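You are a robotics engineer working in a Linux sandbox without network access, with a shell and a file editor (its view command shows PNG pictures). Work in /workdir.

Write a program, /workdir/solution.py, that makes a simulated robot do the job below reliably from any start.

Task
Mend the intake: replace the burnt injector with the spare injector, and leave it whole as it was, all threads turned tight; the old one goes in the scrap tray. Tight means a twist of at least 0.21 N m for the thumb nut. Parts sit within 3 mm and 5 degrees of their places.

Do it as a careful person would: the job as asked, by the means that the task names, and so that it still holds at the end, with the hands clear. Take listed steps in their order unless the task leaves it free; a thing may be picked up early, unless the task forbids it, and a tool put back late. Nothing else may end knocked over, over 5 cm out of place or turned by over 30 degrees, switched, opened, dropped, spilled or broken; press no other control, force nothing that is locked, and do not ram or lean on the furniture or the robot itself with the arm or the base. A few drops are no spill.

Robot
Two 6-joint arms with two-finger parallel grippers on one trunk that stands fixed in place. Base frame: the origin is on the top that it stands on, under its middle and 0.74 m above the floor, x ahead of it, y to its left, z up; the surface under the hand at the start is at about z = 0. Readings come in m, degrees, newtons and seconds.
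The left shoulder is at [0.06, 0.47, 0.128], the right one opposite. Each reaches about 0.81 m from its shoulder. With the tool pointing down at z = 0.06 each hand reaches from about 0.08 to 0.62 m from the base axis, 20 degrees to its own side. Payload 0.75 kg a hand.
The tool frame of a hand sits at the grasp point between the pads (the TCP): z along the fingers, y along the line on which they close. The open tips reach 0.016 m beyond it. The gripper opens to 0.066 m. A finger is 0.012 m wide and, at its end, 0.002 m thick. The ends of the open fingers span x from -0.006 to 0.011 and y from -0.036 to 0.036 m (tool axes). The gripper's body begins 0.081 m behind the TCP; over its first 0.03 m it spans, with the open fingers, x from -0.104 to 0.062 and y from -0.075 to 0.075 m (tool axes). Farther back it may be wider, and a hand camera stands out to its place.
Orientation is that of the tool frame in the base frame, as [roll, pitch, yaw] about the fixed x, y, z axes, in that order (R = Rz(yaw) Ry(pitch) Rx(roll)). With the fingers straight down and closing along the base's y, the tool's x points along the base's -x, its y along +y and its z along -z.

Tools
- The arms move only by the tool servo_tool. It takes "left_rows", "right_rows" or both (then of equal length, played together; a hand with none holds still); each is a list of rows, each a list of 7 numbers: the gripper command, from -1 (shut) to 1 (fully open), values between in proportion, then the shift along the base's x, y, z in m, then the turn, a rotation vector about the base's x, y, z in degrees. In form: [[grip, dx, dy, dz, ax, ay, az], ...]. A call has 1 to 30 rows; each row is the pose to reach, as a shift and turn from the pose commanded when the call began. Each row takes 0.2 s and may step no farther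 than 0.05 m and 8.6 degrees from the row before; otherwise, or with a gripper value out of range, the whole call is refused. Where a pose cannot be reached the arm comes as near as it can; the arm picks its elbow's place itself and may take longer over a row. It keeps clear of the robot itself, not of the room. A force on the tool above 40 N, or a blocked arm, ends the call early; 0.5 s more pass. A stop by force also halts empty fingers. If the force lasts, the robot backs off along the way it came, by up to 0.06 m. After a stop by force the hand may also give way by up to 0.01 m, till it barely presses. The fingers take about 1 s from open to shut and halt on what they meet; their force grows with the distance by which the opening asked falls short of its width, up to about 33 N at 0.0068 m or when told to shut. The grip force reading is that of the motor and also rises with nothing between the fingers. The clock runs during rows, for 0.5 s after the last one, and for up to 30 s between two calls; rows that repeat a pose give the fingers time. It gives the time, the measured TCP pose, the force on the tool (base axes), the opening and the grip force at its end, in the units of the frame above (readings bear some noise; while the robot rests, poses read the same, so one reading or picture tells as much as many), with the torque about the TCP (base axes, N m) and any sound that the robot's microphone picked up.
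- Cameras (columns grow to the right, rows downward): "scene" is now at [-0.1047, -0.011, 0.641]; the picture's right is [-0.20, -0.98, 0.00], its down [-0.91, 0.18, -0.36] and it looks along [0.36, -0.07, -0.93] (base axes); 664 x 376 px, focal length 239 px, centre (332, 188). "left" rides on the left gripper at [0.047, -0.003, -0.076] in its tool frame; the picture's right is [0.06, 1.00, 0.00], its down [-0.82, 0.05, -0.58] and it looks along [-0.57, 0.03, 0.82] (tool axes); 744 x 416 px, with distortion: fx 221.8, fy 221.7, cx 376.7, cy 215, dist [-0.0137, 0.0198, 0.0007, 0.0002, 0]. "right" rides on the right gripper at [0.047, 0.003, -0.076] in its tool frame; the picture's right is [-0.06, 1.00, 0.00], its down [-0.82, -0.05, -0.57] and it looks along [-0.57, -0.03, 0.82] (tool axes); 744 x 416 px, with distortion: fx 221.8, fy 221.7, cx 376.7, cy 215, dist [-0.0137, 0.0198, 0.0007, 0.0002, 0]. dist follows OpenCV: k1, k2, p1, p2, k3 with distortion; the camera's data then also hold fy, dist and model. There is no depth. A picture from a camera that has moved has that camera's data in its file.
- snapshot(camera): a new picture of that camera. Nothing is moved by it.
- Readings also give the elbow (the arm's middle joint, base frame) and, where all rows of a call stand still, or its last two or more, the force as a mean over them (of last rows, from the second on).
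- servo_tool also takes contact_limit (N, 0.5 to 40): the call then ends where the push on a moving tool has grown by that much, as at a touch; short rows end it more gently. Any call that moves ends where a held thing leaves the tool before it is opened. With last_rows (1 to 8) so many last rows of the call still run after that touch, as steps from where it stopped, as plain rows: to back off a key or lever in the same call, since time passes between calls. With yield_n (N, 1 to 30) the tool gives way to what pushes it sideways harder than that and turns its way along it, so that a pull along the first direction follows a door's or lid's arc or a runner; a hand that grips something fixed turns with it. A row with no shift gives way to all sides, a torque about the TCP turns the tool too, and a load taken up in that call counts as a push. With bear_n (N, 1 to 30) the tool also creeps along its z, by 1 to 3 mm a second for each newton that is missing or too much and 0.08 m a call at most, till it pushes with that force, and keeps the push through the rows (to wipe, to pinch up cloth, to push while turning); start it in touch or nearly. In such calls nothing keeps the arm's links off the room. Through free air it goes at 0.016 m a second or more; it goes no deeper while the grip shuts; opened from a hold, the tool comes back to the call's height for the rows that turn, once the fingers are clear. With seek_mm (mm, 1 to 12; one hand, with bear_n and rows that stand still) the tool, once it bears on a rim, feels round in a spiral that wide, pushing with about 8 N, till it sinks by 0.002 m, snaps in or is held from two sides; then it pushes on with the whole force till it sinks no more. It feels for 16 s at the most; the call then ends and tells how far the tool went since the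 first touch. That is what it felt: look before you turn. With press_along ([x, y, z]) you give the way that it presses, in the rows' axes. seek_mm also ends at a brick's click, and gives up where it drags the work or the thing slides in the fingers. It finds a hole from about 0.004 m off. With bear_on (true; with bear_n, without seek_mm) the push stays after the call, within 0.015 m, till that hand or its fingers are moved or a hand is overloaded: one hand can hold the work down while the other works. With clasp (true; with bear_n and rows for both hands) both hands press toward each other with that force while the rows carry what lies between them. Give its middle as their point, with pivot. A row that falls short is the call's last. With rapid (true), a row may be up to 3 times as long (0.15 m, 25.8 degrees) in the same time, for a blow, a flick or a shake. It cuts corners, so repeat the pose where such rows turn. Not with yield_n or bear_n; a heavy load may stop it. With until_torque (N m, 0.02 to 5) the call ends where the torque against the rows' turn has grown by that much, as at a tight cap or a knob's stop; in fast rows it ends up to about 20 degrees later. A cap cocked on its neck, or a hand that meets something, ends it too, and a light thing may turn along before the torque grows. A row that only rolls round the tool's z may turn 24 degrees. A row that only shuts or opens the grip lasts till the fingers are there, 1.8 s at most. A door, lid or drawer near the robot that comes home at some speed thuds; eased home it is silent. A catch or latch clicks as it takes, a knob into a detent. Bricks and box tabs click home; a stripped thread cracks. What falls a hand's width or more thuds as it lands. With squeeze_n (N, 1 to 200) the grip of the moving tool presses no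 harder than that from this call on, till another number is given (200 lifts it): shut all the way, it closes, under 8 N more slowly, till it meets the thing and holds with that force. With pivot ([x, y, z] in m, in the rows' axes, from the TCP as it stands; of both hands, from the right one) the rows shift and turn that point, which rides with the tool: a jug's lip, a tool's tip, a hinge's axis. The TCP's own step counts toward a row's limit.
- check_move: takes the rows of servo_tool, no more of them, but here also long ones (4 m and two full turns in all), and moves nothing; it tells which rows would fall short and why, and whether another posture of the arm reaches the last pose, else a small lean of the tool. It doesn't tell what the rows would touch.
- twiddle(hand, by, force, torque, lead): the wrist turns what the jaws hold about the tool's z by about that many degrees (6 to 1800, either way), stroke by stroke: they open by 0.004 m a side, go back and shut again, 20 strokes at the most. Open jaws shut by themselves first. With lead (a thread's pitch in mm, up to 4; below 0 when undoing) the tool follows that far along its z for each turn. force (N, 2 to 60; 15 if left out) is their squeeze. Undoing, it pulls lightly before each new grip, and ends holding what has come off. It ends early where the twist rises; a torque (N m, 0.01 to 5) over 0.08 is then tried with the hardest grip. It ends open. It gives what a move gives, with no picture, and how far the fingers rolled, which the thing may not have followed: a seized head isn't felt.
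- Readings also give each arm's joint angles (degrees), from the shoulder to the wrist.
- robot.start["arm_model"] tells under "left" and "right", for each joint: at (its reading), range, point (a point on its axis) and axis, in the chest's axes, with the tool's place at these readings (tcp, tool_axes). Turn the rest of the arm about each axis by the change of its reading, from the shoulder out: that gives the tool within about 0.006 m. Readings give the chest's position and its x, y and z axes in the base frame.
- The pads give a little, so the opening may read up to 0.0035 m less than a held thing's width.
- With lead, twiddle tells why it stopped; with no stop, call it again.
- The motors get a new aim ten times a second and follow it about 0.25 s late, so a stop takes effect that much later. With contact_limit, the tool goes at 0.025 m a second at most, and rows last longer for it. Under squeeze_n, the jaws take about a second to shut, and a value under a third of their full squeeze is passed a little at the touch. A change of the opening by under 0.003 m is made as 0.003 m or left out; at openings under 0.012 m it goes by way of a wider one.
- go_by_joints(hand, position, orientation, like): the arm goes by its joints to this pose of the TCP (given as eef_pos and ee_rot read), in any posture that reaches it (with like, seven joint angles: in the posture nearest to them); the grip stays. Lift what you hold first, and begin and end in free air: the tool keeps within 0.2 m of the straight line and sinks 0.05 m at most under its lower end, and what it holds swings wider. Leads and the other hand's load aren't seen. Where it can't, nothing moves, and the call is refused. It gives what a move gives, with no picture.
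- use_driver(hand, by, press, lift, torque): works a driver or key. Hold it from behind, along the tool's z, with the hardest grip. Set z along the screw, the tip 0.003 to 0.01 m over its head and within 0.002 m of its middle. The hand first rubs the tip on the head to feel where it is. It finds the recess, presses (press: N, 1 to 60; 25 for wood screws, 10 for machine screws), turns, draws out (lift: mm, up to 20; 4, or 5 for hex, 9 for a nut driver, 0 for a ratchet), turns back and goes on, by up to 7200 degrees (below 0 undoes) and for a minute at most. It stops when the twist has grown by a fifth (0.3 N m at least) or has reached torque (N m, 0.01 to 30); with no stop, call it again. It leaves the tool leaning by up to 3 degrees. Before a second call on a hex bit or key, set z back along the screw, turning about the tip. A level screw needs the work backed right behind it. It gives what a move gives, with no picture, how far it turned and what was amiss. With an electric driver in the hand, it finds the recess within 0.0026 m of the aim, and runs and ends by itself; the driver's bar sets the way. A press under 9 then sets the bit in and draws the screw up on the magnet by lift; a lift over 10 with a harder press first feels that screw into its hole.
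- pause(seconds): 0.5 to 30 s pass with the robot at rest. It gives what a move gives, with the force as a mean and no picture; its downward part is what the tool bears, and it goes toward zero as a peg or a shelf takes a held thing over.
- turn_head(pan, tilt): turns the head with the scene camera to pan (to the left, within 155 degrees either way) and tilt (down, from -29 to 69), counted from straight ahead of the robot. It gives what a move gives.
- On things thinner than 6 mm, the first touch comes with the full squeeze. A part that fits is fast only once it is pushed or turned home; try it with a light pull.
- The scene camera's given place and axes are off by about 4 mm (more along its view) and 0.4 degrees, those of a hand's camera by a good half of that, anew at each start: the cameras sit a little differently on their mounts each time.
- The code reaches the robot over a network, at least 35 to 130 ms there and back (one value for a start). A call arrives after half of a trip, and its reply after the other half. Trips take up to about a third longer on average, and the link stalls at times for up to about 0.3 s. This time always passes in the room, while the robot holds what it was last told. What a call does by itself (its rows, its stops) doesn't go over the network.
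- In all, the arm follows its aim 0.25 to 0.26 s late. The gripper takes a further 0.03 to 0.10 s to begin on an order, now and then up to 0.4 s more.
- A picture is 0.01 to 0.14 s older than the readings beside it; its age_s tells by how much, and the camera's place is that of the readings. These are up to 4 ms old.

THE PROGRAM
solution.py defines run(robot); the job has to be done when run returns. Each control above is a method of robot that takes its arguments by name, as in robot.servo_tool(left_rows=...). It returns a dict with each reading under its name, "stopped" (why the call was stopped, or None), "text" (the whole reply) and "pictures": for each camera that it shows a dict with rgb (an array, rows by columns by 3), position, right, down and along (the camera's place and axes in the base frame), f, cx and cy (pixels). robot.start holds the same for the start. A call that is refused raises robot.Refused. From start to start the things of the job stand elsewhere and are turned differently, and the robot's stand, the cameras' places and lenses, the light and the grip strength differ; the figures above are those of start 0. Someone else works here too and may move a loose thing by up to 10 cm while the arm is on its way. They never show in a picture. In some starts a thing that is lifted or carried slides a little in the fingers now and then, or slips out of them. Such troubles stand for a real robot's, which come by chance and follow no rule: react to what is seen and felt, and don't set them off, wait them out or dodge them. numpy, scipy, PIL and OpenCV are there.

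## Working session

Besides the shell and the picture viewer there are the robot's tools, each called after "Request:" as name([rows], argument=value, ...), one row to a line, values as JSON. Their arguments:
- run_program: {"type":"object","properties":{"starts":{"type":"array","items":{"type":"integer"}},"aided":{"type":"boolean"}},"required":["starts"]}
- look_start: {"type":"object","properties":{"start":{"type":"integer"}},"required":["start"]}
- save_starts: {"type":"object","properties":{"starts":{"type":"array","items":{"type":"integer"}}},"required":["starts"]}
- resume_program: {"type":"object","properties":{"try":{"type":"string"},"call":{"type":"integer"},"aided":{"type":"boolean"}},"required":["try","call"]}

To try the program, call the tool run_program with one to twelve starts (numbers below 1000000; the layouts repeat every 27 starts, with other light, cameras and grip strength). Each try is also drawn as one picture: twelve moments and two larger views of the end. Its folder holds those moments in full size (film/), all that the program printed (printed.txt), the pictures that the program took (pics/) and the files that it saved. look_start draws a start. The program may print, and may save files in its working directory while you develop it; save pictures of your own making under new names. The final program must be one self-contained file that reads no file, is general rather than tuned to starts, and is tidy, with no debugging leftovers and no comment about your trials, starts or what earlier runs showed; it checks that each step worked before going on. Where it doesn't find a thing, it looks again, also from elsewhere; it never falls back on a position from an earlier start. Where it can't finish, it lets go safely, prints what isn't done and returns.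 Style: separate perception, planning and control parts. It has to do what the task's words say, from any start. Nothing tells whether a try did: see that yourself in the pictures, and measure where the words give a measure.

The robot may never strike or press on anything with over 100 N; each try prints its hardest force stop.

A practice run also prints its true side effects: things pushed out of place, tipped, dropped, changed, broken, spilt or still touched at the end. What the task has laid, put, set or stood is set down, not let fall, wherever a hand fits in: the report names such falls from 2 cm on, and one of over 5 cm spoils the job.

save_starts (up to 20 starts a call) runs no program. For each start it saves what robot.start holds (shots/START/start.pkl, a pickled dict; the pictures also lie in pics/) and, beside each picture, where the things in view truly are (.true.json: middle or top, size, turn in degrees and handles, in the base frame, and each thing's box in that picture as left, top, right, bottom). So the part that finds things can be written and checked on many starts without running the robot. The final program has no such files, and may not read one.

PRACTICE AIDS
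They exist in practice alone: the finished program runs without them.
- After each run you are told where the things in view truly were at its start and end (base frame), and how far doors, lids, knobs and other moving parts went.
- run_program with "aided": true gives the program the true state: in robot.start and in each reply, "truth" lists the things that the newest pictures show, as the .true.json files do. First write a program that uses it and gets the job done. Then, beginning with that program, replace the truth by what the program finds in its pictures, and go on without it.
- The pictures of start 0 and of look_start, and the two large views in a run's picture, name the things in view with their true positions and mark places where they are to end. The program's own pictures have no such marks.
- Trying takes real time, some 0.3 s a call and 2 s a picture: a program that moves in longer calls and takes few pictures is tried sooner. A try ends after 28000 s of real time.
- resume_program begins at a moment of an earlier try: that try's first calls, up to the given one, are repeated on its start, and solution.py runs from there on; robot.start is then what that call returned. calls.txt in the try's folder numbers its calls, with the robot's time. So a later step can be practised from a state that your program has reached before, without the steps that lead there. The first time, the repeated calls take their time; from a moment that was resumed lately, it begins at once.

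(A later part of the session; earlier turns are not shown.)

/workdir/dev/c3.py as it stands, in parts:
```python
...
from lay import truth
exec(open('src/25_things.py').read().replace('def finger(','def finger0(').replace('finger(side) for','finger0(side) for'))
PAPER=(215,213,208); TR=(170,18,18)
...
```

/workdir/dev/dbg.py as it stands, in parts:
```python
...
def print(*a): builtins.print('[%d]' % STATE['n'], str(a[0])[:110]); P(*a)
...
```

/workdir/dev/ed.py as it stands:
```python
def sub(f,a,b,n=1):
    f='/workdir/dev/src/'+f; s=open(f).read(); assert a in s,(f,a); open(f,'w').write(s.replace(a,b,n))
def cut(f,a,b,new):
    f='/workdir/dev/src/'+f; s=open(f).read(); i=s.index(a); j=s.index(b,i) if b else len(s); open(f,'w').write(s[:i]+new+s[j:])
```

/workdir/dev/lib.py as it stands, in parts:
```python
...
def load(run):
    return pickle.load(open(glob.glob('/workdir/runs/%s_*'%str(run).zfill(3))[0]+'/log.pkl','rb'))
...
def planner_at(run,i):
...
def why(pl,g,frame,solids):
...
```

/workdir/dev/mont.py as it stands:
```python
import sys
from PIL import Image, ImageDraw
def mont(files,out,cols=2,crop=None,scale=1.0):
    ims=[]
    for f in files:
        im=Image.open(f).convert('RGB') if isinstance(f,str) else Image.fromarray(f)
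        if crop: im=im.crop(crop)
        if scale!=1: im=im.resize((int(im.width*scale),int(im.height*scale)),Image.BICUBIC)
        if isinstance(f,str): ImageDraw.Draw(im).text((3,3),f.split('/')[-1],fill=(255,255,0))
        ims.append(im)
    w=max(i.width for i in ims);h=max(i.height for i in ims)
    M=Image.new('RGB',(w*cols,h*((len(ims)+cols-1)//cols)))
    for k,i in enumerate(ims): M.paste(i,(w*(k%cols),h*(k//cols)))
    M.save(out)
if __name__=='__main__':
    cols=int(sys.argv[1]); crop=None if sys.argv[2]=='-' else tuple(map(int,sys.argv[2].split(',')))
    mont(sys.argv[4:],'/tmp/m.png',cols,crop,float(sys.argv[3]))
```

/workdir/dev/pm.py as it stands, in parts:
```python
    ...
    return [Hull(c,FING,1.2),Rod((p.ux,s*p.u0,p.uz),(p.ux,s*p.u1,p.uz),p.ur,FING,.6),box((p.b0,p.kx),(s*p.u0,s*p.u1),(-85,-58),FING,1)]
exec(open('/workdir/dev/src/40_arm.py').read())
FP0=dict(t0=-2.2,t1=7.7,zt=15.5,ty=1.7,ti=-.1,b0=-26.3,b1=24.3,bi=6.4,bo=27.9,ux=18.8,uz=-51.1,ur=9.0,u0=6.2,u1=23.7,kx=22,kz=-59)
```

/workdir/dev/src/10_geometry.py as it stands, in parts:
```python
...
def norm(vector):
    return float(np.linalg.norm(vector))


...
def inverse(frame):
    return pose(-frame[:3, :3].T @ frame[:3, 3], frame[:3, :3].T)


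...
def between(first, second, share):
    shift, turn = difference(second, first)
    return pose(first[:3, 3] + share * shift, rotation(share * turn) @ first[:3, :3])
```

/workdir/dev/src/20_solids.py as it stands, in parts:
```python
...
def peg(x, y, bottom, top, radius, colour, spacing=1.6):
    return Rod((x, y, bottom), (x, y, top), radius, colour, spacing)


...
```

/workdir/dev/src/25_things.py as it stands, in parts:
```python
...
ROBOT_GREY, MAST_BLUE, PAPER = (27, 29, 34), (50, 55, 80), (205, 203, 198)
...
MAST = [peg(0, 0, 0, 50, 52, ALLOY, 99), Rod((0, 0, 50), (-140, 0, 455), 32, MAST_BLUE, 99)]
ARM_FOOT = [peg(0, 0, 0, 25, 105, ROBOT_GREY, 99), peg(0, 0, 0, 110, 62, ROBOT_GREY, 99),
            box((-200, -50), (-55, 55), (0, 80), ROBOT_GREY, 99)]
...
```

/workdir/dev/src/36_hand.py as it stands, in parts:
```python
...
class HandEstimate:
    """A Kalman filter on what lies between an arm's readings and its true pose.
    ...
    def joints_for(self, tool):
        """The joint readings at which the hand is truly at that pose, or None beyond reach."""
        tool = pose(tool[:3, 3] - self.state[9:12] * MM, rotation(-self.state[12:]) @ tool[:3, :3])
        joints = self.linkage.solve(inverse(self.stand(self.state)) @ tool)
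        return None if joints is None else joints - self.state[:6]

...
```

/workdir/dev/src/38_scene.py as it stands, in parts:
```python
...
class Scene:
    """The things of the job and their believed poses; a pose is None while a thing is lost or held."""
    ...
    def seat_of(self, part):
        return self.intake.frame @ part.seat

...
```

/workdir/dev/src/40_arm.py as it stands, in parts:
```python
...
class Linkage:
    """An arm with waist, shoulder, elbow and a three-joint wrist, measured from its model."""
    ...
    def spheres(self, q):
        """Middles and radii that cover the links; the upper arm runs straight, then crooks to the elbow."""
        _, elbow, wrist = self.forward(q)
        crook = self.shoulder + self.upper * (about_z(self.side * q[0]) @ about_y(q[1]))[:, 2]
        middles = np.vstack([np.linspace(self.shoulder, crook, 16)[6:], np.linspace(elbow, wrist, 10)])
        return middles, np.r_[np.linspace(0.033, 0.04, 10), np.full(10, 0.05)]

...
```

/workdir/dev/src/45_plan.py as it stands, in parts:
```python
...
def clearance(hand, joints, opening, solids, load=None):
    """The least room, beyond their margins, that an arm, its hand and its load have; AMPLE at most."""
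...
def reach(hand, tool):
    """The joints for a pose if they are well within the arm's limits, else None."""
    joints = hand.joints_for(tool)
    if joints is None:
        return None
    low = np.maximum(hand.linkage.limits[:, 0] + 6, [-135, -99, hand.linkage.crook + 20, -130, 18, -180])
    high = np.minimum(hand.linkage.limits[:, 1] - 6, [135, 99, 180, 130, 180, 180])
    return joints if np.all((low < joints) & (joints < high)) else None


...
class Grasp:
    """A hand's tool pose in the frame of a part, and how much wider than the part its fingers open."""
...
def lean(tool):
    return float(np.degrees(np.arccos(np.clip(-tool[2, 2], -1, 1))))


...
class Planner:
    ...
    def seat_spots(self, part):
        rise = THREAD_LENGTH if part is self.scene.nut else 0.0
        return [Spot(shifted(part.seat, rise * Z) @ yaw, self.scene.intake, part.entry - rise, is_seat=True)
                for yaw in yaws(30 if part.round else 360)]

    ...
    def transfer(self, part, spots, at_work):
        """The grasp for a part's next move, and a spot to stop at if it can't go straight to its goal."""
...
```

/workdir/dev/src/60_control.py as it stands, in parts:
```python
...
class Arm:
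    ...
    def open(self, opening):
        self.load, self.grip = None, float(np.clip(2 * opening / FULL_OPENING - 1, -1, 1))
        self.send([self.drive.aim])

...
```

```bash
cd /workdir/dev; cat > s1.py <<'EOF'
from lib import *
import re
D=pickle.load(open('/workdir/runs/024_start23/cm.pkl','rb'))
st=pickle.load(open('/workdir/shots/23/start.pkl','rb'))
hands={h:HandEstimate(Linkage(st['arm_model'][h],np.array(st['chest position']))) for h in ('left','right')}
sc=Scene([h.linkage.shoulder for h in hands.values()])
rows=[]
for d in D:
    m=re.search(r'\(row (\d+): (.*?); short by ([\d.]+)',d['text'])
    if not m: print('--',d['text'][:100]); continue
    n=int(m.group(1))-1; why_=m.group(2); sh=float(m.group(3))
    if n<6: print('early',d['mast'],d['text'][-150:]); continue
    p=between(d['poses'][n],d['poses'][n-1],min(1,sh/0.011)); h=hands[d['hand']]; j=h.joints_for(p)
    if j is None: continue
    c=clearance(h,j,0.066,sc.robot); ok=reach(h,p) is not None
    rows.append((d['mast'],why_,c,ok,p,j,d['hand']))
for mast in (False,True):
    print('mast',mast)
    for r in sorted([r for r in rows if r[0]==mast],key=lambda r:-r[2])[:40]:
        L=hands[r[6]].linkage; p=r[4]
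        print(r[1][:40],'%.1f'%(r[2]*1000),r[3],p[:3,3]*1000,'r%.0f'%(1000*norm((p[:3,3]-(0 if mast else L.shoulder))[:2])),'lean %.0f'%lean(p),r[5].round())
pickle.dump(rows,open('/tmp/rows.pkl','wb'))
EOF
python3 s1.py
```

```text
early False 25, 26, 27, 28 (row 5: joint 6 at its end (1 is at the shoulder); short by 0.026 m and 74.0 degrees; no clear posture reaches the last pose from here)
early False 25, 26, 27, 28 (row 5: joint 6 at its end (1 is at the shoulder); short by 0.014 m and 49.0 degrees; no clear posture reaches the last pose from here)
early True 25, 26, 27, 28 (row 5: joint 6 at its end (1 is at the shoulder); short by 0.014 m and 49.0 degrees; no clear posture reaches the last pose from here)
early True 25, 26, 27, 28 (row 5: joint 6 at its end (1 is at the shoulder); short by 0.013 m and 49.0 degrees; no clear posture reaches the last pose from here)
-- every row is in reach
early True 25, 26, 27, 28 (row 6: joint 6 at its end (1 is at the shoulder); short by 0.017 m and 73.0 degrees; no clear posture reaches the last pose from here)
early True 25, 26, 27, 28 (row 6: joint 6 at its end (1 is at the shoulder); short by 0.027 m and 85.0 degrees; no clear posture reaches the last pose from here)
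early True 25, 26, 27, 28 (row 5: joint 6 at its end (1 is at the shoulder); short by 0.011 m and 42.0 degrees; no clear posture reaches the last pose from here)
early True 25, 26, 27, 28 (row 6: joint 6 at its end (1 is at the shoulder); short by 0.013 m and 49.0 degrees; no clear posture reaches the last pose from here)
early False 25, 26, 27, 28 (row 5: joint 6 at its end (1 is at the shoulder); short by 0.024 m and 82.0 degrees; no clear posture reaches the last pose from here)
early True 2 m and 62.0 degrees; no clear posture reaches the last pose from here; it does with the tool turned by [-30.0, 4.0, 0.0] degrees about the base axes)
early False 25, 26, 27, 28 (row 5: joint 6 at its end (1 is at the shoulder); short by 0.015 m and 48.0 degrees; no clear posture reaches the last pose from here)
early True 25, 26, 27, 28 (row 6: joint 6 at its end (1 is at the shoulder); short by 0.018 m and 80.0 degrees; no clear posture reaches the last pose from here)
early True 28 m and 77.0 degrees; no clear posture reaches the last pose from here; it does with the tool turned by [30.0, 3.0, 0.0] degrees about the base axes)
early False 25, 26, 27, 28 (row 6: joint 6 at its end (1 is at the shoulder); short by 0.005 m and 20.0 degrees; no clear posture reaches the last pose from here)
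early True 25, 26, 27, 28 (row 5: joint 6 at its end (1 is at the shoulder); short by 0.028 m and 67.0 degrees; no clear posture reaches the last pose from here)
early True 25, 26, 27, 28 (row 6: joint 6 at its end (1 is at the shoulder); short by 0.028 m and 92.0 degrees; no clear posture reaches the last pose from here)
early True  25, 26, 27, 28 (row 5: joint 6 at its end (1 is at the shoulder); short by 0.02 m and 57.0 degrees; no clear posture reaches the last pose from here)
early True , 24, 25, 26, 27, 28 (row 5: the arm would meet the robot's body; short by 0.063 m and 10.0 degrees; no clear posture reaches the last pose from here)
early True 25, 26, 27, 28 (row 5: joint 6 at its end (1 is at the shoulder); short by 0.024 m and 81.0 degrees; no clear posture reaches the last pose from here)
early False 25, 26, 27, 28 (row 5: joint 6 at its end (1 is at the shoulder); short by 0.023 m and 76.0 degrees; no clear posture reaches the last pose from here)
early True  25, 26, 27, 28 (row 6: joint 6 at its end (1 is at the shoulder); short by 0.02 m and 73.0 degrees; no clear posture reaches the last pose from here)
early True 25, 26, 27, 28 (row 6: joint 6 at its end (1 is at the shoulder); short by 0.011 m and 39.0 degrees; no clear posture reaches the last pose from here)
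early False 25, 26, 27, 28 (row 5: joint 6 at its end (1 is at the shoulder); short by 0.011 m and 37.0 degrees; no clear posture reaches the last pose from here)
early True  25, 26, 27, 28 (row 6: joint 6 at its end (1 is at the shoulder); short by 0.03 m and 69.0 degrees; no clear posture reaches the last pose from here)
early False 25, 26, 27, 28 (row 5: joint 6 at its end (1 is at the shoulder); short by 0.024 m and 73.0 degrees; no clear posture reaches the last pose from here)
early False 25, 26, 27, 28 (row 5: joint 6 at its end (1 is at the shoulder); short by 0.022 m and 73.0 degrees; no clear posture reaches the last pose from here)
early False 25, 26, 27, 28 (row 6: joint 6 at its end (1 is at the shoulder); short by 0.008 m and 35.0 degrees; no clear posture reaches the last pose from here)
early True 25, 26, 27, 28 (row 6: joint 6 at its end (1 is at the shoulder); short by 0.017 m and 37.0 degrees; no clear posture reaches the last pose from here)
early False 25, 26, 27, 28 (row 6: joint 6 at its end (1 is at the shoulder); short by 0.021 m and 87.0 degrees; no clear posture reaches the last pose from here)
early True 25, 26, 27, 28 (row 6: joint 6 at its end (1 is at the shoulder); short by 0.025 m and 83.0 degrees; no clear posture reaches the last pose from here)
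early True 25, 26, 27, 28 (row 6: joint 6 at its end (1 is at the shoulder); short by 0.022 m and 76.0 degrees; no clear posture reaches the last pose from here)
early True 25, 26, 27, 28 (row 5: joint 6 at its end (1 is at the shoulder); short by 0.019 m and 58.0 degrees; no clear posture reaches the last pose from here)
early False 25, 26, 27, 28 (row 5: joint 6 at its end (1 is at the shoulder); short by 0.028 m and 88.0 degrees; no clear posture reaches the last pose from here)
early False 25, 26, 27, 28 (row 6: joint 6 at its end (1 is at the shoulder); short by 0.006 m and 28.0 degrees; no clear posture reaches the last pose from here)
early False 25, 26, 27, 28 (row 6: joint 6 at its end (1 is at the shoulder); short by 0.009 m and 35.0 degrees; no clear posture reaches the last pose from here)
early False 25, 26, 27, 28 (row 5: joint 6 at its end (1 is at the shoulder); short by 0.016 m and 50.0 degrees; no clear posture reaches the last pose from here)
early False 25, 26, 27, 28 (row 5: joint 6 at its end (1 is at the shoulder); short by 0.008 m and 47.0 degrees; no clear posture reaches the last pose from here)
early True 25, 26, 27, 28 (row 6: joint 6 at its end (1 is at the shoulder); short by 0.037 m and 94.0 degrees; no clear posture reaches the last pose from here)
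early False 25, 26, 27, 28 (row 5: joint 6 at its end (1 is at the shoulder); short by 0.015 m and 54.0 degrees; no clear posture reaches the last pose from here)
early True 25, 26, 27, 28 (row 5: joint 6 at its end (1 is at the shoulder); short by 0.019 m and 59.0 degrees; no clear posture reaches the last pose from here)
early True 25, 26, 27, 28 (row 5: joint 6 at its end (1 is at the shoulder); short by 0.015 m and 61.0 degrees; no clear posture reaches the last pose from here)
early False 25, 26, 27, 28 (row 6: joint 6 at its end (1 is at the shoulder); short by 0.023 m and 75.0 degrees; no clear posture reaches the last pose from here)
early False 3, 24, 25, 26, 27, 28 (row 6: the arm would meet the robot's body; short by 0.021 m and 5.0 degrees; no clear posture reaches the last pose from here)
early True 25, 26, 27, 28 (row 5: joint 6 at its end (1 is at the shoulder); short by 0.015 m and 59.0 degrees; no clear posture reaches the last pose from here)
early True 25, 26, 27, 28 (row 6: joint 6 at its end (1 is at the shoulder); short by 0.029 m and 69.0 degrees; no clear posture reaches the last pose from here)
early True 25, 26, 27, 28 (row 5: joint 6 at its end (1 is at the shoulder); short by 0.04 m and 103.0 degrees; no clear posture reaches the last pose from here)
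early True 3, 24, 25, 26, 27, 28 (row 6: the arm would meet the robot's body; short by 0.026 m and 6.0 degrees; no clear posture reaches the last pose from here)
early False 25, 26, 27, 28 (row 6: joint 6 at its end (1 is at the shoulder); short by 0.013 m and 56.0 degrees; no clear posture reaches the last pose from here)
early True 25, 26, 27, 28 (row 5: joint 6 at its end (1 is at the shoulder); short by 0.019 m and 41.0 degrees; no clear posture reaches the last pose from here)
early False 25, 26, 27, 28 (row 5: joint 6 at its end (1 is at the shoulder); short by 0.012 m and 53.0 degrees; no clear posture reaches the last pose from here)
early False 25, 26, 27, 28 (row 6: joint 6 at its end (1 is at the shoulder); short by 0.004 m and 17.0 degrees; no clear posture reaches the last pose from here)
mast False
the arm would meet the robot's body 30.0 True [ 226.96 -486.72   60.  ] r168 lean 0 [ -6. -27. 150.   0.  57. -87.]
the arm would meet the robot's body 30.0 True [  79.2  -322.17   60.  ] r149 lean 20 [ 78. -15. 143.   4.  72.  78.]
the arm would meet the robot's body 30.0 True [ 221.57 -424.57   60.  ] r168 lean 0 [ 16. -27. 150.   0.  57.  73.]
the arm would meet the robot's body 30.0 True [218.39 481.45  60.  ] r159 lean 20 [-16. -15. 143.  11.  70.  71.]
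the arm would meet the robot's body 30.0 True [  65.28 -332.01   60.  ] r138 lean 20 [ 72. -20. 148.  12.  70. 127.]
the arm would meet the robot's body 27.8 True [127.23 323.9   60.  ] r161 lean 0 [ 65. -29. 151.  -0.  58. -92.]
the arm would meet the robot's body 27.3 True [130.67 325.54  60.  ] r161 lean 0 [ 64. -29. 151.  -0.  58.  74.]
the arm would meet the robot's body 27.3 True [ 220.49 -479.89   60.  ] r161 lean 0 [ -4. -29. 151.   0.  58.  81.]
the arm would meet the robot's body 27.3 True [ 213.38 -518.22   60.  ] r161 lean 20 [-38. -21. 148.  19.  65.  10.]
the arm would meet the robot's body 26.6 True [ 65.79 333.23  60.  ] r137 lean 45 [ 96.   3. 135.  -6.  87.  -3.]
the arm would meet the robot's body 26.3 True [210.57 501.47  60.  ] r154 lean 45 [  9.   3. 135. -16.  85. -28.]
the arm would meet the robot's body 24.8 True [ 109.54 -320.99   60.  ] r157 lean 0 [ 72. -30. 152.   0.  58.  67.]
the arm would meet the robot's body 24.6 True [  33.32 -307.04   60.  ] r165 lean 0 [ 99. -28. 150.   0.  57. -54.]
the arm would meet the robot's body 24.1 True [ 176.52 -375.68   60.  ] r150 lean 20 [ 63. -26. 152. -20.  64.  68.]
the arm would meet the robot's body 24.0 True [207.69 475.82  60.  ] r148 lean 0 [ -2. -32. 153.  -0.  59. 150.]
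the arm would meet the robot's body 24.0 True [  50.   -331.25   60.  ] r139 lean 0 [ 94. -35. 154.   0.  60. 158.]
the arm would meet the robot's body 24.0 True [ 78.41 324.28  60.  ] r147 lean 0 [ 83. -32. 153.  -0.  59. 150.]
the arm would meet the robot's body 24.0 True [ 98.61 321.07  60.  ] r154 lean 0 [ 75. -31. 152.  -0.  58.  51.]
the arm would meet the robot's body 24.0 True [ 194.5 -517.9   60. ] r143 lean 0 [ -20.  -34.  154.    0.   60. -161.]
the arm would meet the robot's body 23.6 True [ 212.23 -491.81   60.  ] r154 lean 0 [ -8. -31. 152.   0.  58.  29.]
the arm would meet the robot's body 23.5 True [ 205.57 -461.65   60.  ] r146 lean 45 [  9.   5. 133.  -5.  87. -88.]
the arm would meet the robot's body 23.4 True [192.61 411.91  60.  ] r145 lean 45 [  41.    3.  136.  -13.   85. -103.]
the arm would meet the robot's body 20.6 True [ 94.59 393.64 130.  ] r84 lean 20 [ 11. -64. 153.  20.  93. -64.]
the arm would meet the robot's body 20.1 True [ 49.72 342.5  130.  ] r128 lean 45 [ 24. -43. 156.  37.  93. -94.]
the arm would meet the robot's body 15.7 True [  66.48 -402.23  130.  ] r68 lean 20 [ 85. -42. 146.  -0.  96.  89.]
the arm would meet the robot's body 15.4 True [112.29 419.36 130.  ] r73 lean 20 [  50.  -40.  145.   -2.   95. -101.]
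the arm would meet the robot's body 15.4 True [124.95 421.98 130.  ] r81 lean 20 [ -8. -52. 150.  17.  94. -65.]
the arm would meet the robot's body 15.3 True [ 30.6  383.91 130.  ] r91 lean 20 [ 65. -69. 154.  18.  87. 104.]
the arm would meet the robot's body 15.3 True [ 127.72 -443.14  130.  ] r73 lean 20 [-18. -50. 149.  14.  95. -57.]
the arm would meet the robot's body 14.6 True [ 118.46 -433.57  130.  ] r69 lean 45 [ 20. -20. 142.   4. 103. -77.]
the arm would meet the robot's body 14.5 True [ 116.96 -311.92   60.  ] r168 lean 20 [ 93. -33. 156. -24.  54. -51.]
the arm would meet the robot's body 14.3 True [  44.03 -409.94  130.  ] r62 lean 45 [123. -22. 144.  -6. 103. 114.]
the arm can't take that pose from this p 13.0 True [  97.66 -407.49  130.  ] r73 lean 20 [ 16. -79. 155.  14.  91. -37.]
the arm would meet the robot's body 12.5 True [ 39.44 411.54 130.  ] r62 lean 20 [103. -43. 147.   2.  96. -45.]
the arm would meet the robot's body 11.7 True [ 194.8  -469.18   60.  ] r135 lean 0 [  0. -36. 155.   0.  61.  10.]
the arm would meet the robot's body 11.1 True [137.75 363.57  60.  ] r132 lean 0 [ 54. -37. 155.  -0.  61. -25.]
the arm would meet the robot's body 11.0 True [ 187.39 -480.1    60.  ] r128 lean 0 [ -5. -38. 156.   0.  62.  -3.]
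the arm would meet the robot's body 7.8 True [ 145.92 -342.23  130.  ] r154 lean 45 [  -8.  -49.  158.   44.   84. -149.]
the arm would meet the robot's body 7.2 True [ 163.51 -462.15  130.  ] r104 lean 20 [ 45. -55. 151. -20.  87. 144.]
the arm would meet the robot's body 6.7 True [ 200.14 -426.16  130.  ] r147 lean 45 [ 83. -47. 157. -42.  87. 149.]
mast True
joint 6 at its end (1 is at the shoulder 19.6 False [ 81.74  19.37 130.  ] r84 lean 0 [ 87.  20.  82.  -0.  78. 176.]
the arm would meet the robot's body 3.5 True [106.06  35.98  20.  ] r112 lean 0 [84. 25. 96. -0. 59. 28.]
the arm would meet the robot's body 2.6 True [106.78 -26.44  20.  ] r110 lean 0 [ 85.  36.  78.  -0.  67. 143.]
the arm would meet the robot's body 2.5 True [28.39 47.11 60.  ] r55 lean 45 [ 76.  30.  91.  41.  83. -25.]
the arm would meet the robot's body 2.0 True [ 91.06 -13.13  60.  ] r92 lean 0 [ 86.  30.  79.  -0.  71. -21.]
the arm would meet the robot's body 1.7 True [ 13.81  53.24 130.  ] r55 lean 45 [  77.   13.  103.   48.   72. -115.]
the arm would meet the robot's body 1.1 True [91.    0.82 60.  ] r91 lean 0 [86. 28. 83.  0. 69. -1.]
the arm would meet the robot's body 1.1 True [ 85.09 -32.25  60.  ] r91 lean 0 [87. 22. 93.  0. 65. 15.]
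the arm would meet the robot's body 0.3 True [58.   88.72 20.  ] r106 lean 20 [ 82.  24. 101.  17.  69.  32.]
the arm would meet the robot's body 0.3 False [85.75 27.35 60.  ] r90 lean 0 [ 87.  33.  75.   0.  73. 171.]
the arm would meet the robot's body 0.3 True [94.12 48.77 20.  ] r106 lean 0 [ 85.  23. 100.  -0.  57.  18.]
the arm would meet the robot's body 0.1 True [102.87  25.55  20.  ] r106 lean 0 [84. 26. 94. -0. 60.  3.]
the arm would meet the robot's body 0.1 True [32.52 39.29 60.  ] r51 lean 45 [ 79.  11. 123.  70.  36. -66.]
the arm would meet the robot's body -1.3 True [41.7  85.36 20.  ] r95 lean 20 [ 98.   9. 124. -20.  31.  62.]
the arm would meet the robot's body -2.8 True [ 75.17 -49.5  130.  ] r90 lean 20 [ 93.  26.  75. -10.  97.  18.]
the arm would meet the robot's body -3.9 True [58.2  69.96 60.  ] r91 lean 0 [ 90.  15. 103.  -0.  62.  27.]
the arm would meet the robot's body -4.2 True [35.28 99.96 20.  ] r106 lean 0 [ 94.  15. 113.  -0.  52.  79.]
the arm would meet the robot's body -4.7 True [165.85   7.05  20.  ] r166 lean 20 [ 85.  29.  92. -23.  52. -65.]
the arm would meet the robot's body -5.4 True [ 23.23 136.03  60.  ] r138 lean 20 [ 88.  13. 109.  15.  72. -40.]
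the arm would meet the robot's body -6.1 True [  58.24 -126.21  130.  ] r139 lean 45 [ 85.  28.  80.  11. 116. -61.]
the arm would meet the robot's body -6.2 True [159.19 -47.07  20.  ] r166 lean 20 [ 85.  30.  90. -19.  71. -55.]
the arm would meet the robot's body -6.3 True [ 58.55 -70.96  20.  ] r92 lean 0 [ 90.  19. 106.   0.  55. 146.]
the arm would meet the robot's body -6.6 True [ 79.27 -86.05  20.  ] r117 lean 20 [ 89.  28.  93.  -4.  78. 143.]
the arm would meet the robot's body -6.9 True [36.14 83.51 60.  ] r91 lean 0 [ 94.  13. 106.  -0.  61.  54.]
the arm would meet the robot's body -7.7 True [ 38.94 -82.25  60.  ] r91 lean 0 [ 93.  13. 106.   0.  61.  62.]
the arm would meet the robot's body -7.7 False [ 61.79 -72.16  20.  ] r95 lean 20 [ 80.  20. 108.  24.  56. 175.]
the arm would meet the robot's body -8.3 True [100.22  34.53  20.  ] r106 lean 0 [ 85.  37.  75.   0.  68. -51.]
the arm would meet the robot's body -8.8 True [ 41.01 -80.11  60.  ] r90 lean 0 [ 93.  14. 106.   0.  61.  40.]
the arm would meet the robot's body -9.1 True [  22.91 -110.65  130.  ] r113 lean 0 [ 96.   3. 105.   0.  72. -36.]
the arm would meet the robot's body -9.2 True [ 15.35 127.08  60.  ] r128 lean 0 [ 97.   6. 116.  -0.  58. -22.]
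the arm would meet the robot's body -9.6 True [ 45.26   8.24 130.  ] r46 lean 0 [92. 22. 79. -0. 80. 94.]
the arm would meet the robot's body -10.3 True [ 86.76 -85.77  20.  ] r122 lean 0 [ 86.  17. 110.   0.  54. -45.]
the arm would meet the robot's body -10.5 True [  34.48 -117.03   60.  ] r122 lean 0 [ 94.   8. 114.   0.  58. -15.]
the arm would meet the robot's body -10.9 True [ 37.78 -34.26 130.  ] r51 lean 0 [ 93.  17.  86.   0.  77. 117.]
the arm would meet the robot's body -11.0 True [ 46.01 -13.67 130.  ] r48 lean 20 [ 88.  35.  60.   8. 104. 145.]
the arm would meet the robot's body -11.4 True [  3.92 105.93  20.  ] r106 lean 0 [ 99.  14. 114.  -0.  52. -77.]
the arm would meet the robot's body -11.5 True [51.19 34.98 60.  ] r62 lean 20 [ 94.  11. 111. -10.  39. 142.]
the arm would meet the robot's body -11.5 True [ 25.5  -13.81 130.  ] r29 lean 20 [ 86.  23.  80.  20.  82. 143.]
the arm would meet the robot's body -11.9 True [ 81.01 -18.07  20.  ] r83 lean 0 [ 88.  34.  81.  -0.  65. 102.]
the arm would meet the robot's body -12.4 True [53.65 49.51 60.  ] r73 lean 0 [ 91.  19.  98.  -0.  64. 132.]
```

```bash
cd /workdir/dev; python3 - <<'EOF'
from ed import *
sub('25_things.py',"peg(0, 0, 0, 110, 62, ROBOT_GREY, 99),","peg(0, 0, 0, 175, 66, ROBOT_GREY, 99),")
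sub('40_arm.py',"""np.linspace(self.shoulder, crook, 16)[6:], np.linspace(elbow, wrist, 10)])
        return middles, np.r_[np.linspace(0.033, 0.04, 10), np.full(10, 0.05)]""","""np.linspace(self.shoulder, crook, 16)[8:], np.linspace(elbow, wrist, 10)])
        return middles, np.r_[np.linspace(0.034, 0.04, 8), np.full(10, 0.05)]""")
sub('45_plan.py',"[135, 99, 180, 130, 180, 180])","[135, 99, 148, 130, 180, 180])")
EOF
python3 s1.py | grep -v early | awk 'NR<24'; python3 -c "
import pickle,numpy as np
st=pickle.load(open('/workdir/shots/23/start.pkl','rb')); print(st['arm_model']['left']['range'])"; cut -c1-200 ../runs/023_start12/dbg.txt | grep -n -B12 -A25 "slipped" | head -80
```

```text
-- every row is in reach
mast False
the arm would meet the robot's body 30.0 True [  79.2  -322.17   60.  ] r149 lean 20 [ 78. -15. 143.   4.  72.  78.]
the arm would meet the robot's body 30.0 True [218.39 481.45  60.  ] r159 lean 20 [-16. -15. 143.  11.  70.  71.]
the arm would meet the robot's body 26.6 True [ 65.79 333.23  60.  ] r137 lean 45 [ 96.   3. 135.  -6.  87.  -3.]
the arm would meet the robot's body 26.3 True [210.57 501.47  60.  ] r154 lean 45 [  9.   3. 135. -16.  85. -28.]
the arm would meet the robot's body 23.5 True [ 205.57 -461.65   60.  ] r146 lean 45 [  9.   5. 133.  -5.  87. -88.]
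the arm would meet the robot's body 23.4 True [192.61 411.91  60.  ] r145 lean 45 [  41.    3.  136.  -13.   85. -103.]
the arm would meet the robot's body 19.9 False [ 226.96 -486.72   60.  ] r168 lean 0 [ -6. -27. 150.   0.  57. -87.]
the arm would meet the robot's body 12.9 False [127.23 323.9   60.  ] r161 lean 0 [ 65. -29. 151.  -0.  58. -92.]
the arm would meet the robot's body 12.3 False [ 221.57 -424.57   60.  ] r168 lean 0 [ 16. -27. 150.   0.  57.  73.]
the arm would meet the robot's body 10.9 False [ 220.49 -479.89   60.  ] r161 lean 0 [ -4. -29. 151.   0.  58.  81.]
the arm would meet the robot's body 9.6 False [ 213.38 -518.22   60.  ] r161 lean 20 [-38. -21. 148.  19.  65.  10.]
the arm would meet the robot's body 7.0 False [130.67 325.54  60.  ] r161 lean 0 [ 64. -29. 151.  -0.  58.  74.]
the arm would meet the robot's body 3.5 False [233.02 414.26  20.  ] r182 lean 0 [ 18. -17. 152.  -0.  45. 114.]
the arm would meet the robot's body 3.5 False [  15.   -326.74   20.  ] r150 lean 0 [107. -24. 158.   0.  46. -19.]
the arm would meet the robot's body 3.5 False [ 213.34 -374.06   20.  ] r181 lean 0 [ 32. -17. 152.   0.  45.  83.]
the arm would meet the robot's body 3.5 False [ 62.73 320.13  20.  ] r150 lean 0 [ 89. -24. 158.  -0.  46. -17.]
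the arm would meet the robot's body 3.5 False [238.38 482.41  20.  ] r179 lean 0 [ -4. -17. 152.  -0.  45.  50.]
the arm would meet the robot's body 3.5 False [229.48 410.01  20.  ] r180 lean 0 [ 19. -17. 152.  -0.  45. -98.]
the arm would meet the robot's body 3.5 False [231.3  409.17  20.  ] r182 lean 0 [ 20. -17. 152.  -0.  45. -99.]
the arm would meet the robot's body 3.5 False [188.2  341.12  20.  ] r182 lean 0 [ 45. -17. 152.  -0.  45. 117.]
the arm would meet the robot's body 3.5 False [229.61 442.72  20.  ] r172 lean 0 [  9. -19. 154.  -0.  45. -40.]
[[-175.0, 175.0], [-104.0, 70.0], [0.0, 0.0], [2.0, 178.0], [-175.0, 175.0], [-105.0, 126.0], [-175.0, 175.0]]
99-[185  271]   track spare injector True [118.1  49.   64.7] y-0.3 t0.0 0.55/91 0.64/90 TRUE [113.  50. 100.] y-90.0 t1
100-[185  271] TRANSFER fuel cap ('left', 'lean 0', 'yaw -89', 0.022, np.float64(0.1)) stop None 0.1s
101-[188  278]   look#35 0.56/273 True [-1.   0.2  1.1] [ 0.4 -0.1  0.3]
102-[188  278]   track fuel cap True [-20.2 239.7   0.1] y0.7 t0.0 0.88/162 TRUE [-16. 235.  12.] y-89.0 t0
103-[191  281]   look#36 0.55/212 True [-0.1 -0.7 -0.2] [0.3 0.3 0.3]
104-[191  281]   track fuel cap True [-20.8 238.6   1.1] y0.7 t0.0 0.87/144 TRUE [-16. 235.  12.] y-89.0 t0
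105-[193  283]   look#37 0.56/134 True [-0.3  0.1 -0.1] [ 0.2 -0.  -0.2]
106-[193  283]   track fuel cap True [-20.8 238.7   0.6] y0.4 t0.0 0.76/163 TRUE [-16. 235.  12.] y-89.0 t0
107-[194  285]   shut True 20.5 33.2 [-19.9 236.4  22.2]
108-[195  287] SPOT [117.3  49.4 120.9] y-0.2 t0.0 0.018000000000000002 lean 0
109-[196  291]   STOP stopped in row 10 (left hand): the held thing left the tool; the commanded pose is now the
110-[196  291]   TEXT ['heard: thud']
111:[198  294] Setback while trying to fit the fuel cap: the part slipped out of the fingers.
112-[199  294]   look#38 0.79/388 True [ 0.   0.5 -0. ] [ 0.3  0.1 -0.3]
113-[199  294]   find#38 fuel cap True [-82.9 193.   11.9] y-37.2 t94.5 0.84/131 0.33/124 0.32/139 0.29/136 0.31/131 TRUE [-66. 190.  11.] y55.0 t88
114-[203  302]   look#39 0.62/132 True [-0.6  0.8 -0. ] [ 0.2  0.1 -0. ]
115-[203  302]   track fuel cap True [-83.6 192.7  11.9] y-123.7 t90.0 0.71/188 TRUE [-66. 190.  11.] y55.0 t88
116-[203  302]   find#39 fuel cap True [-83.6 192.7  11.9] y-123.7 t90.0 0.71/183 0.27/179 0.21/142 0.24/161 0.26/157 0.71/188 TRUE [-66. 190.  11.] y55.0 t88
117-[203  302] TRANSFER fuel cap None stop None 0.0s
118-[203  302] Setback while trying to fit the fuel cap: no hand can take the fuel cap.
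119-[205  307]   look#40 0.61/112 True [-0.2  0.4  0.1] [0.2 0.  0. ]
120-[205  307]   track fuel cap True [-84.1 192.3  12. ] y56.8 t90.0 0.70/186 TRUE [-66. 190.  11.] y55.0 t88
121-[205  307]   find#40 fuel cap True [-84.1 192.3  12. ] y56.8 t90.0 0.67/179 0.25/178 0.22/147 0.22/157 0.23/152 0.70/186 TRUE [-66. 190.  11.] y55.0 t88
122-[205  307] TRANSFER fuel cap None stop None 0.0s
123-[205  307] Setback while trying to fit the fuel cap: no hand can take the fuel cap.
124-[207  311]   look#41 0.61/117 True [ 0.1 -0.3 -0. ] [ 0.   0.1 -0.1]
125-[207  311]   track fuel cap True [-83.7 192.5  11.9] y-123.7 t90.0 0.72/188 TRUE [-66. 190.  11.] y55.0 t88
126-[207  311]   find#41 fuel cap True [-83.7 192.5  11.9] y-123.7 t90.0 0.72/185 0.27/182 0.21/146 0.22/152 0.25/153 0.72/188 TRUE [-66. 190.  11.] y55.0 t88
127-[207  311] TRANSFER fuel cap None stop None 0.0s
128-[207  311] Setback while trying to fit the fuel cap: no hand can take the fuel cap.
129-[209  315]   look#42 0.59/120 True [-0.1  0.2 -0. ] [0.1 0.1 0.1]
130-[209  315]   track fuel cap True [-83.5 192.4  12.1] y-123.5 t90.0 0.71/185 TRUE [-66. 190.  11.] y55.0 t88
131-[209  315]   find#42 fuel cap True [-83.5 192.4  12.1] y-123.5 t90.0 0.69/191 0.26/178 0.21/139 0.23/162 0.26/153 0.71/185 TRUE [-66. 190.  11.] y55.0 t88
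132-[209  315] TRANSFER fuel cap None stop None 0.0s
133-[209  315] Setback while trying to fit the fuel cap: no hand can take the fuel cap.
134-[211  319]   look#43 0.61/122 True [-0.2  0.1  0.1] [ 0.1  0.  -0. ]
135-[211  319]   track fuel cap True [-83.8 192.3  11.7] y56.4 t90.0 0.70/183 TRUE [-66. 190.  11.] y55.0 t88
136-[211  319]   find#43 fuel cap True [-83.8 192.3  11.7] y56.4 t90.0 0.71/186 0.26/183 0.19/147 0.22/156 0.23/155 0.70/183 TRUE [-66. 190.  11.] y55.0 t88
```

```bash
cd /workdir/dev; python3 - <<'EOF'
from ed import *
sub('45_plan.py',"[135, 99, 148, 130, 180, 180])","[135, 99, 151, 130, 180, 180])")
EOF
cat > /tmp/a.py <<'EOF'
import sys; sys.path.insert(0,'/workdir/dev')
from lib import *
pl,sc,L=planner_at('023_start23',35); p=sc.spare
print(p.frame)
g,s=pl.transfer(p,pl.seat_spots(p),'left'); print(g,s)
solids=sc.solids(p)
print(why(pl,g,sc.seat_of(p),solids))
print(pl.hands['left'].joints_for(sc.seat_of(p)@g.frame))
l=L[36]; g2=Grasp('left',inverse(l['load']),g.width); print(g2.frame); print(why(pl,g2,sc.seat_of(p),solids))
EOF
python3 /tmp/a.py
```

```text
[[-0.7   0.07  0.71  0.38]
 [ 0.71 -0.07  0.7   0.32]
 [ 0.09  1.    0.    0.01]
 [ 0.    0.    0.    1.  ]]
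Grasp(hand='left', frame=array([[-0.07, -1.  , -0.07,  0.  ],
       [-0.7 ,  0.09, -0.7 ,  0.01],
       [ 0.71,  0.  , -0.71,  0.07],
       [ 0.  ,  0.  ,  0.  ,  1.  ]]), width=0.0116, cost=np.float64(7.8371606911808644), room=0.013) None
['4:22.0', '0:30.0', '0:30.0']
[ 69.02 -15.8  137.75  50.05  24.42 113.09]
[[ 0.04 -1.    0.04 -0.  ]
 [-0.68 -0.06 -0.73  0.01]
 [ 0.73  0.   -0.68  0.07]
 [ 0.    0.    0.    1.  ]]
reach [ 73.93 -17.98 140.75  41.35  14.65 130.8 ]
```

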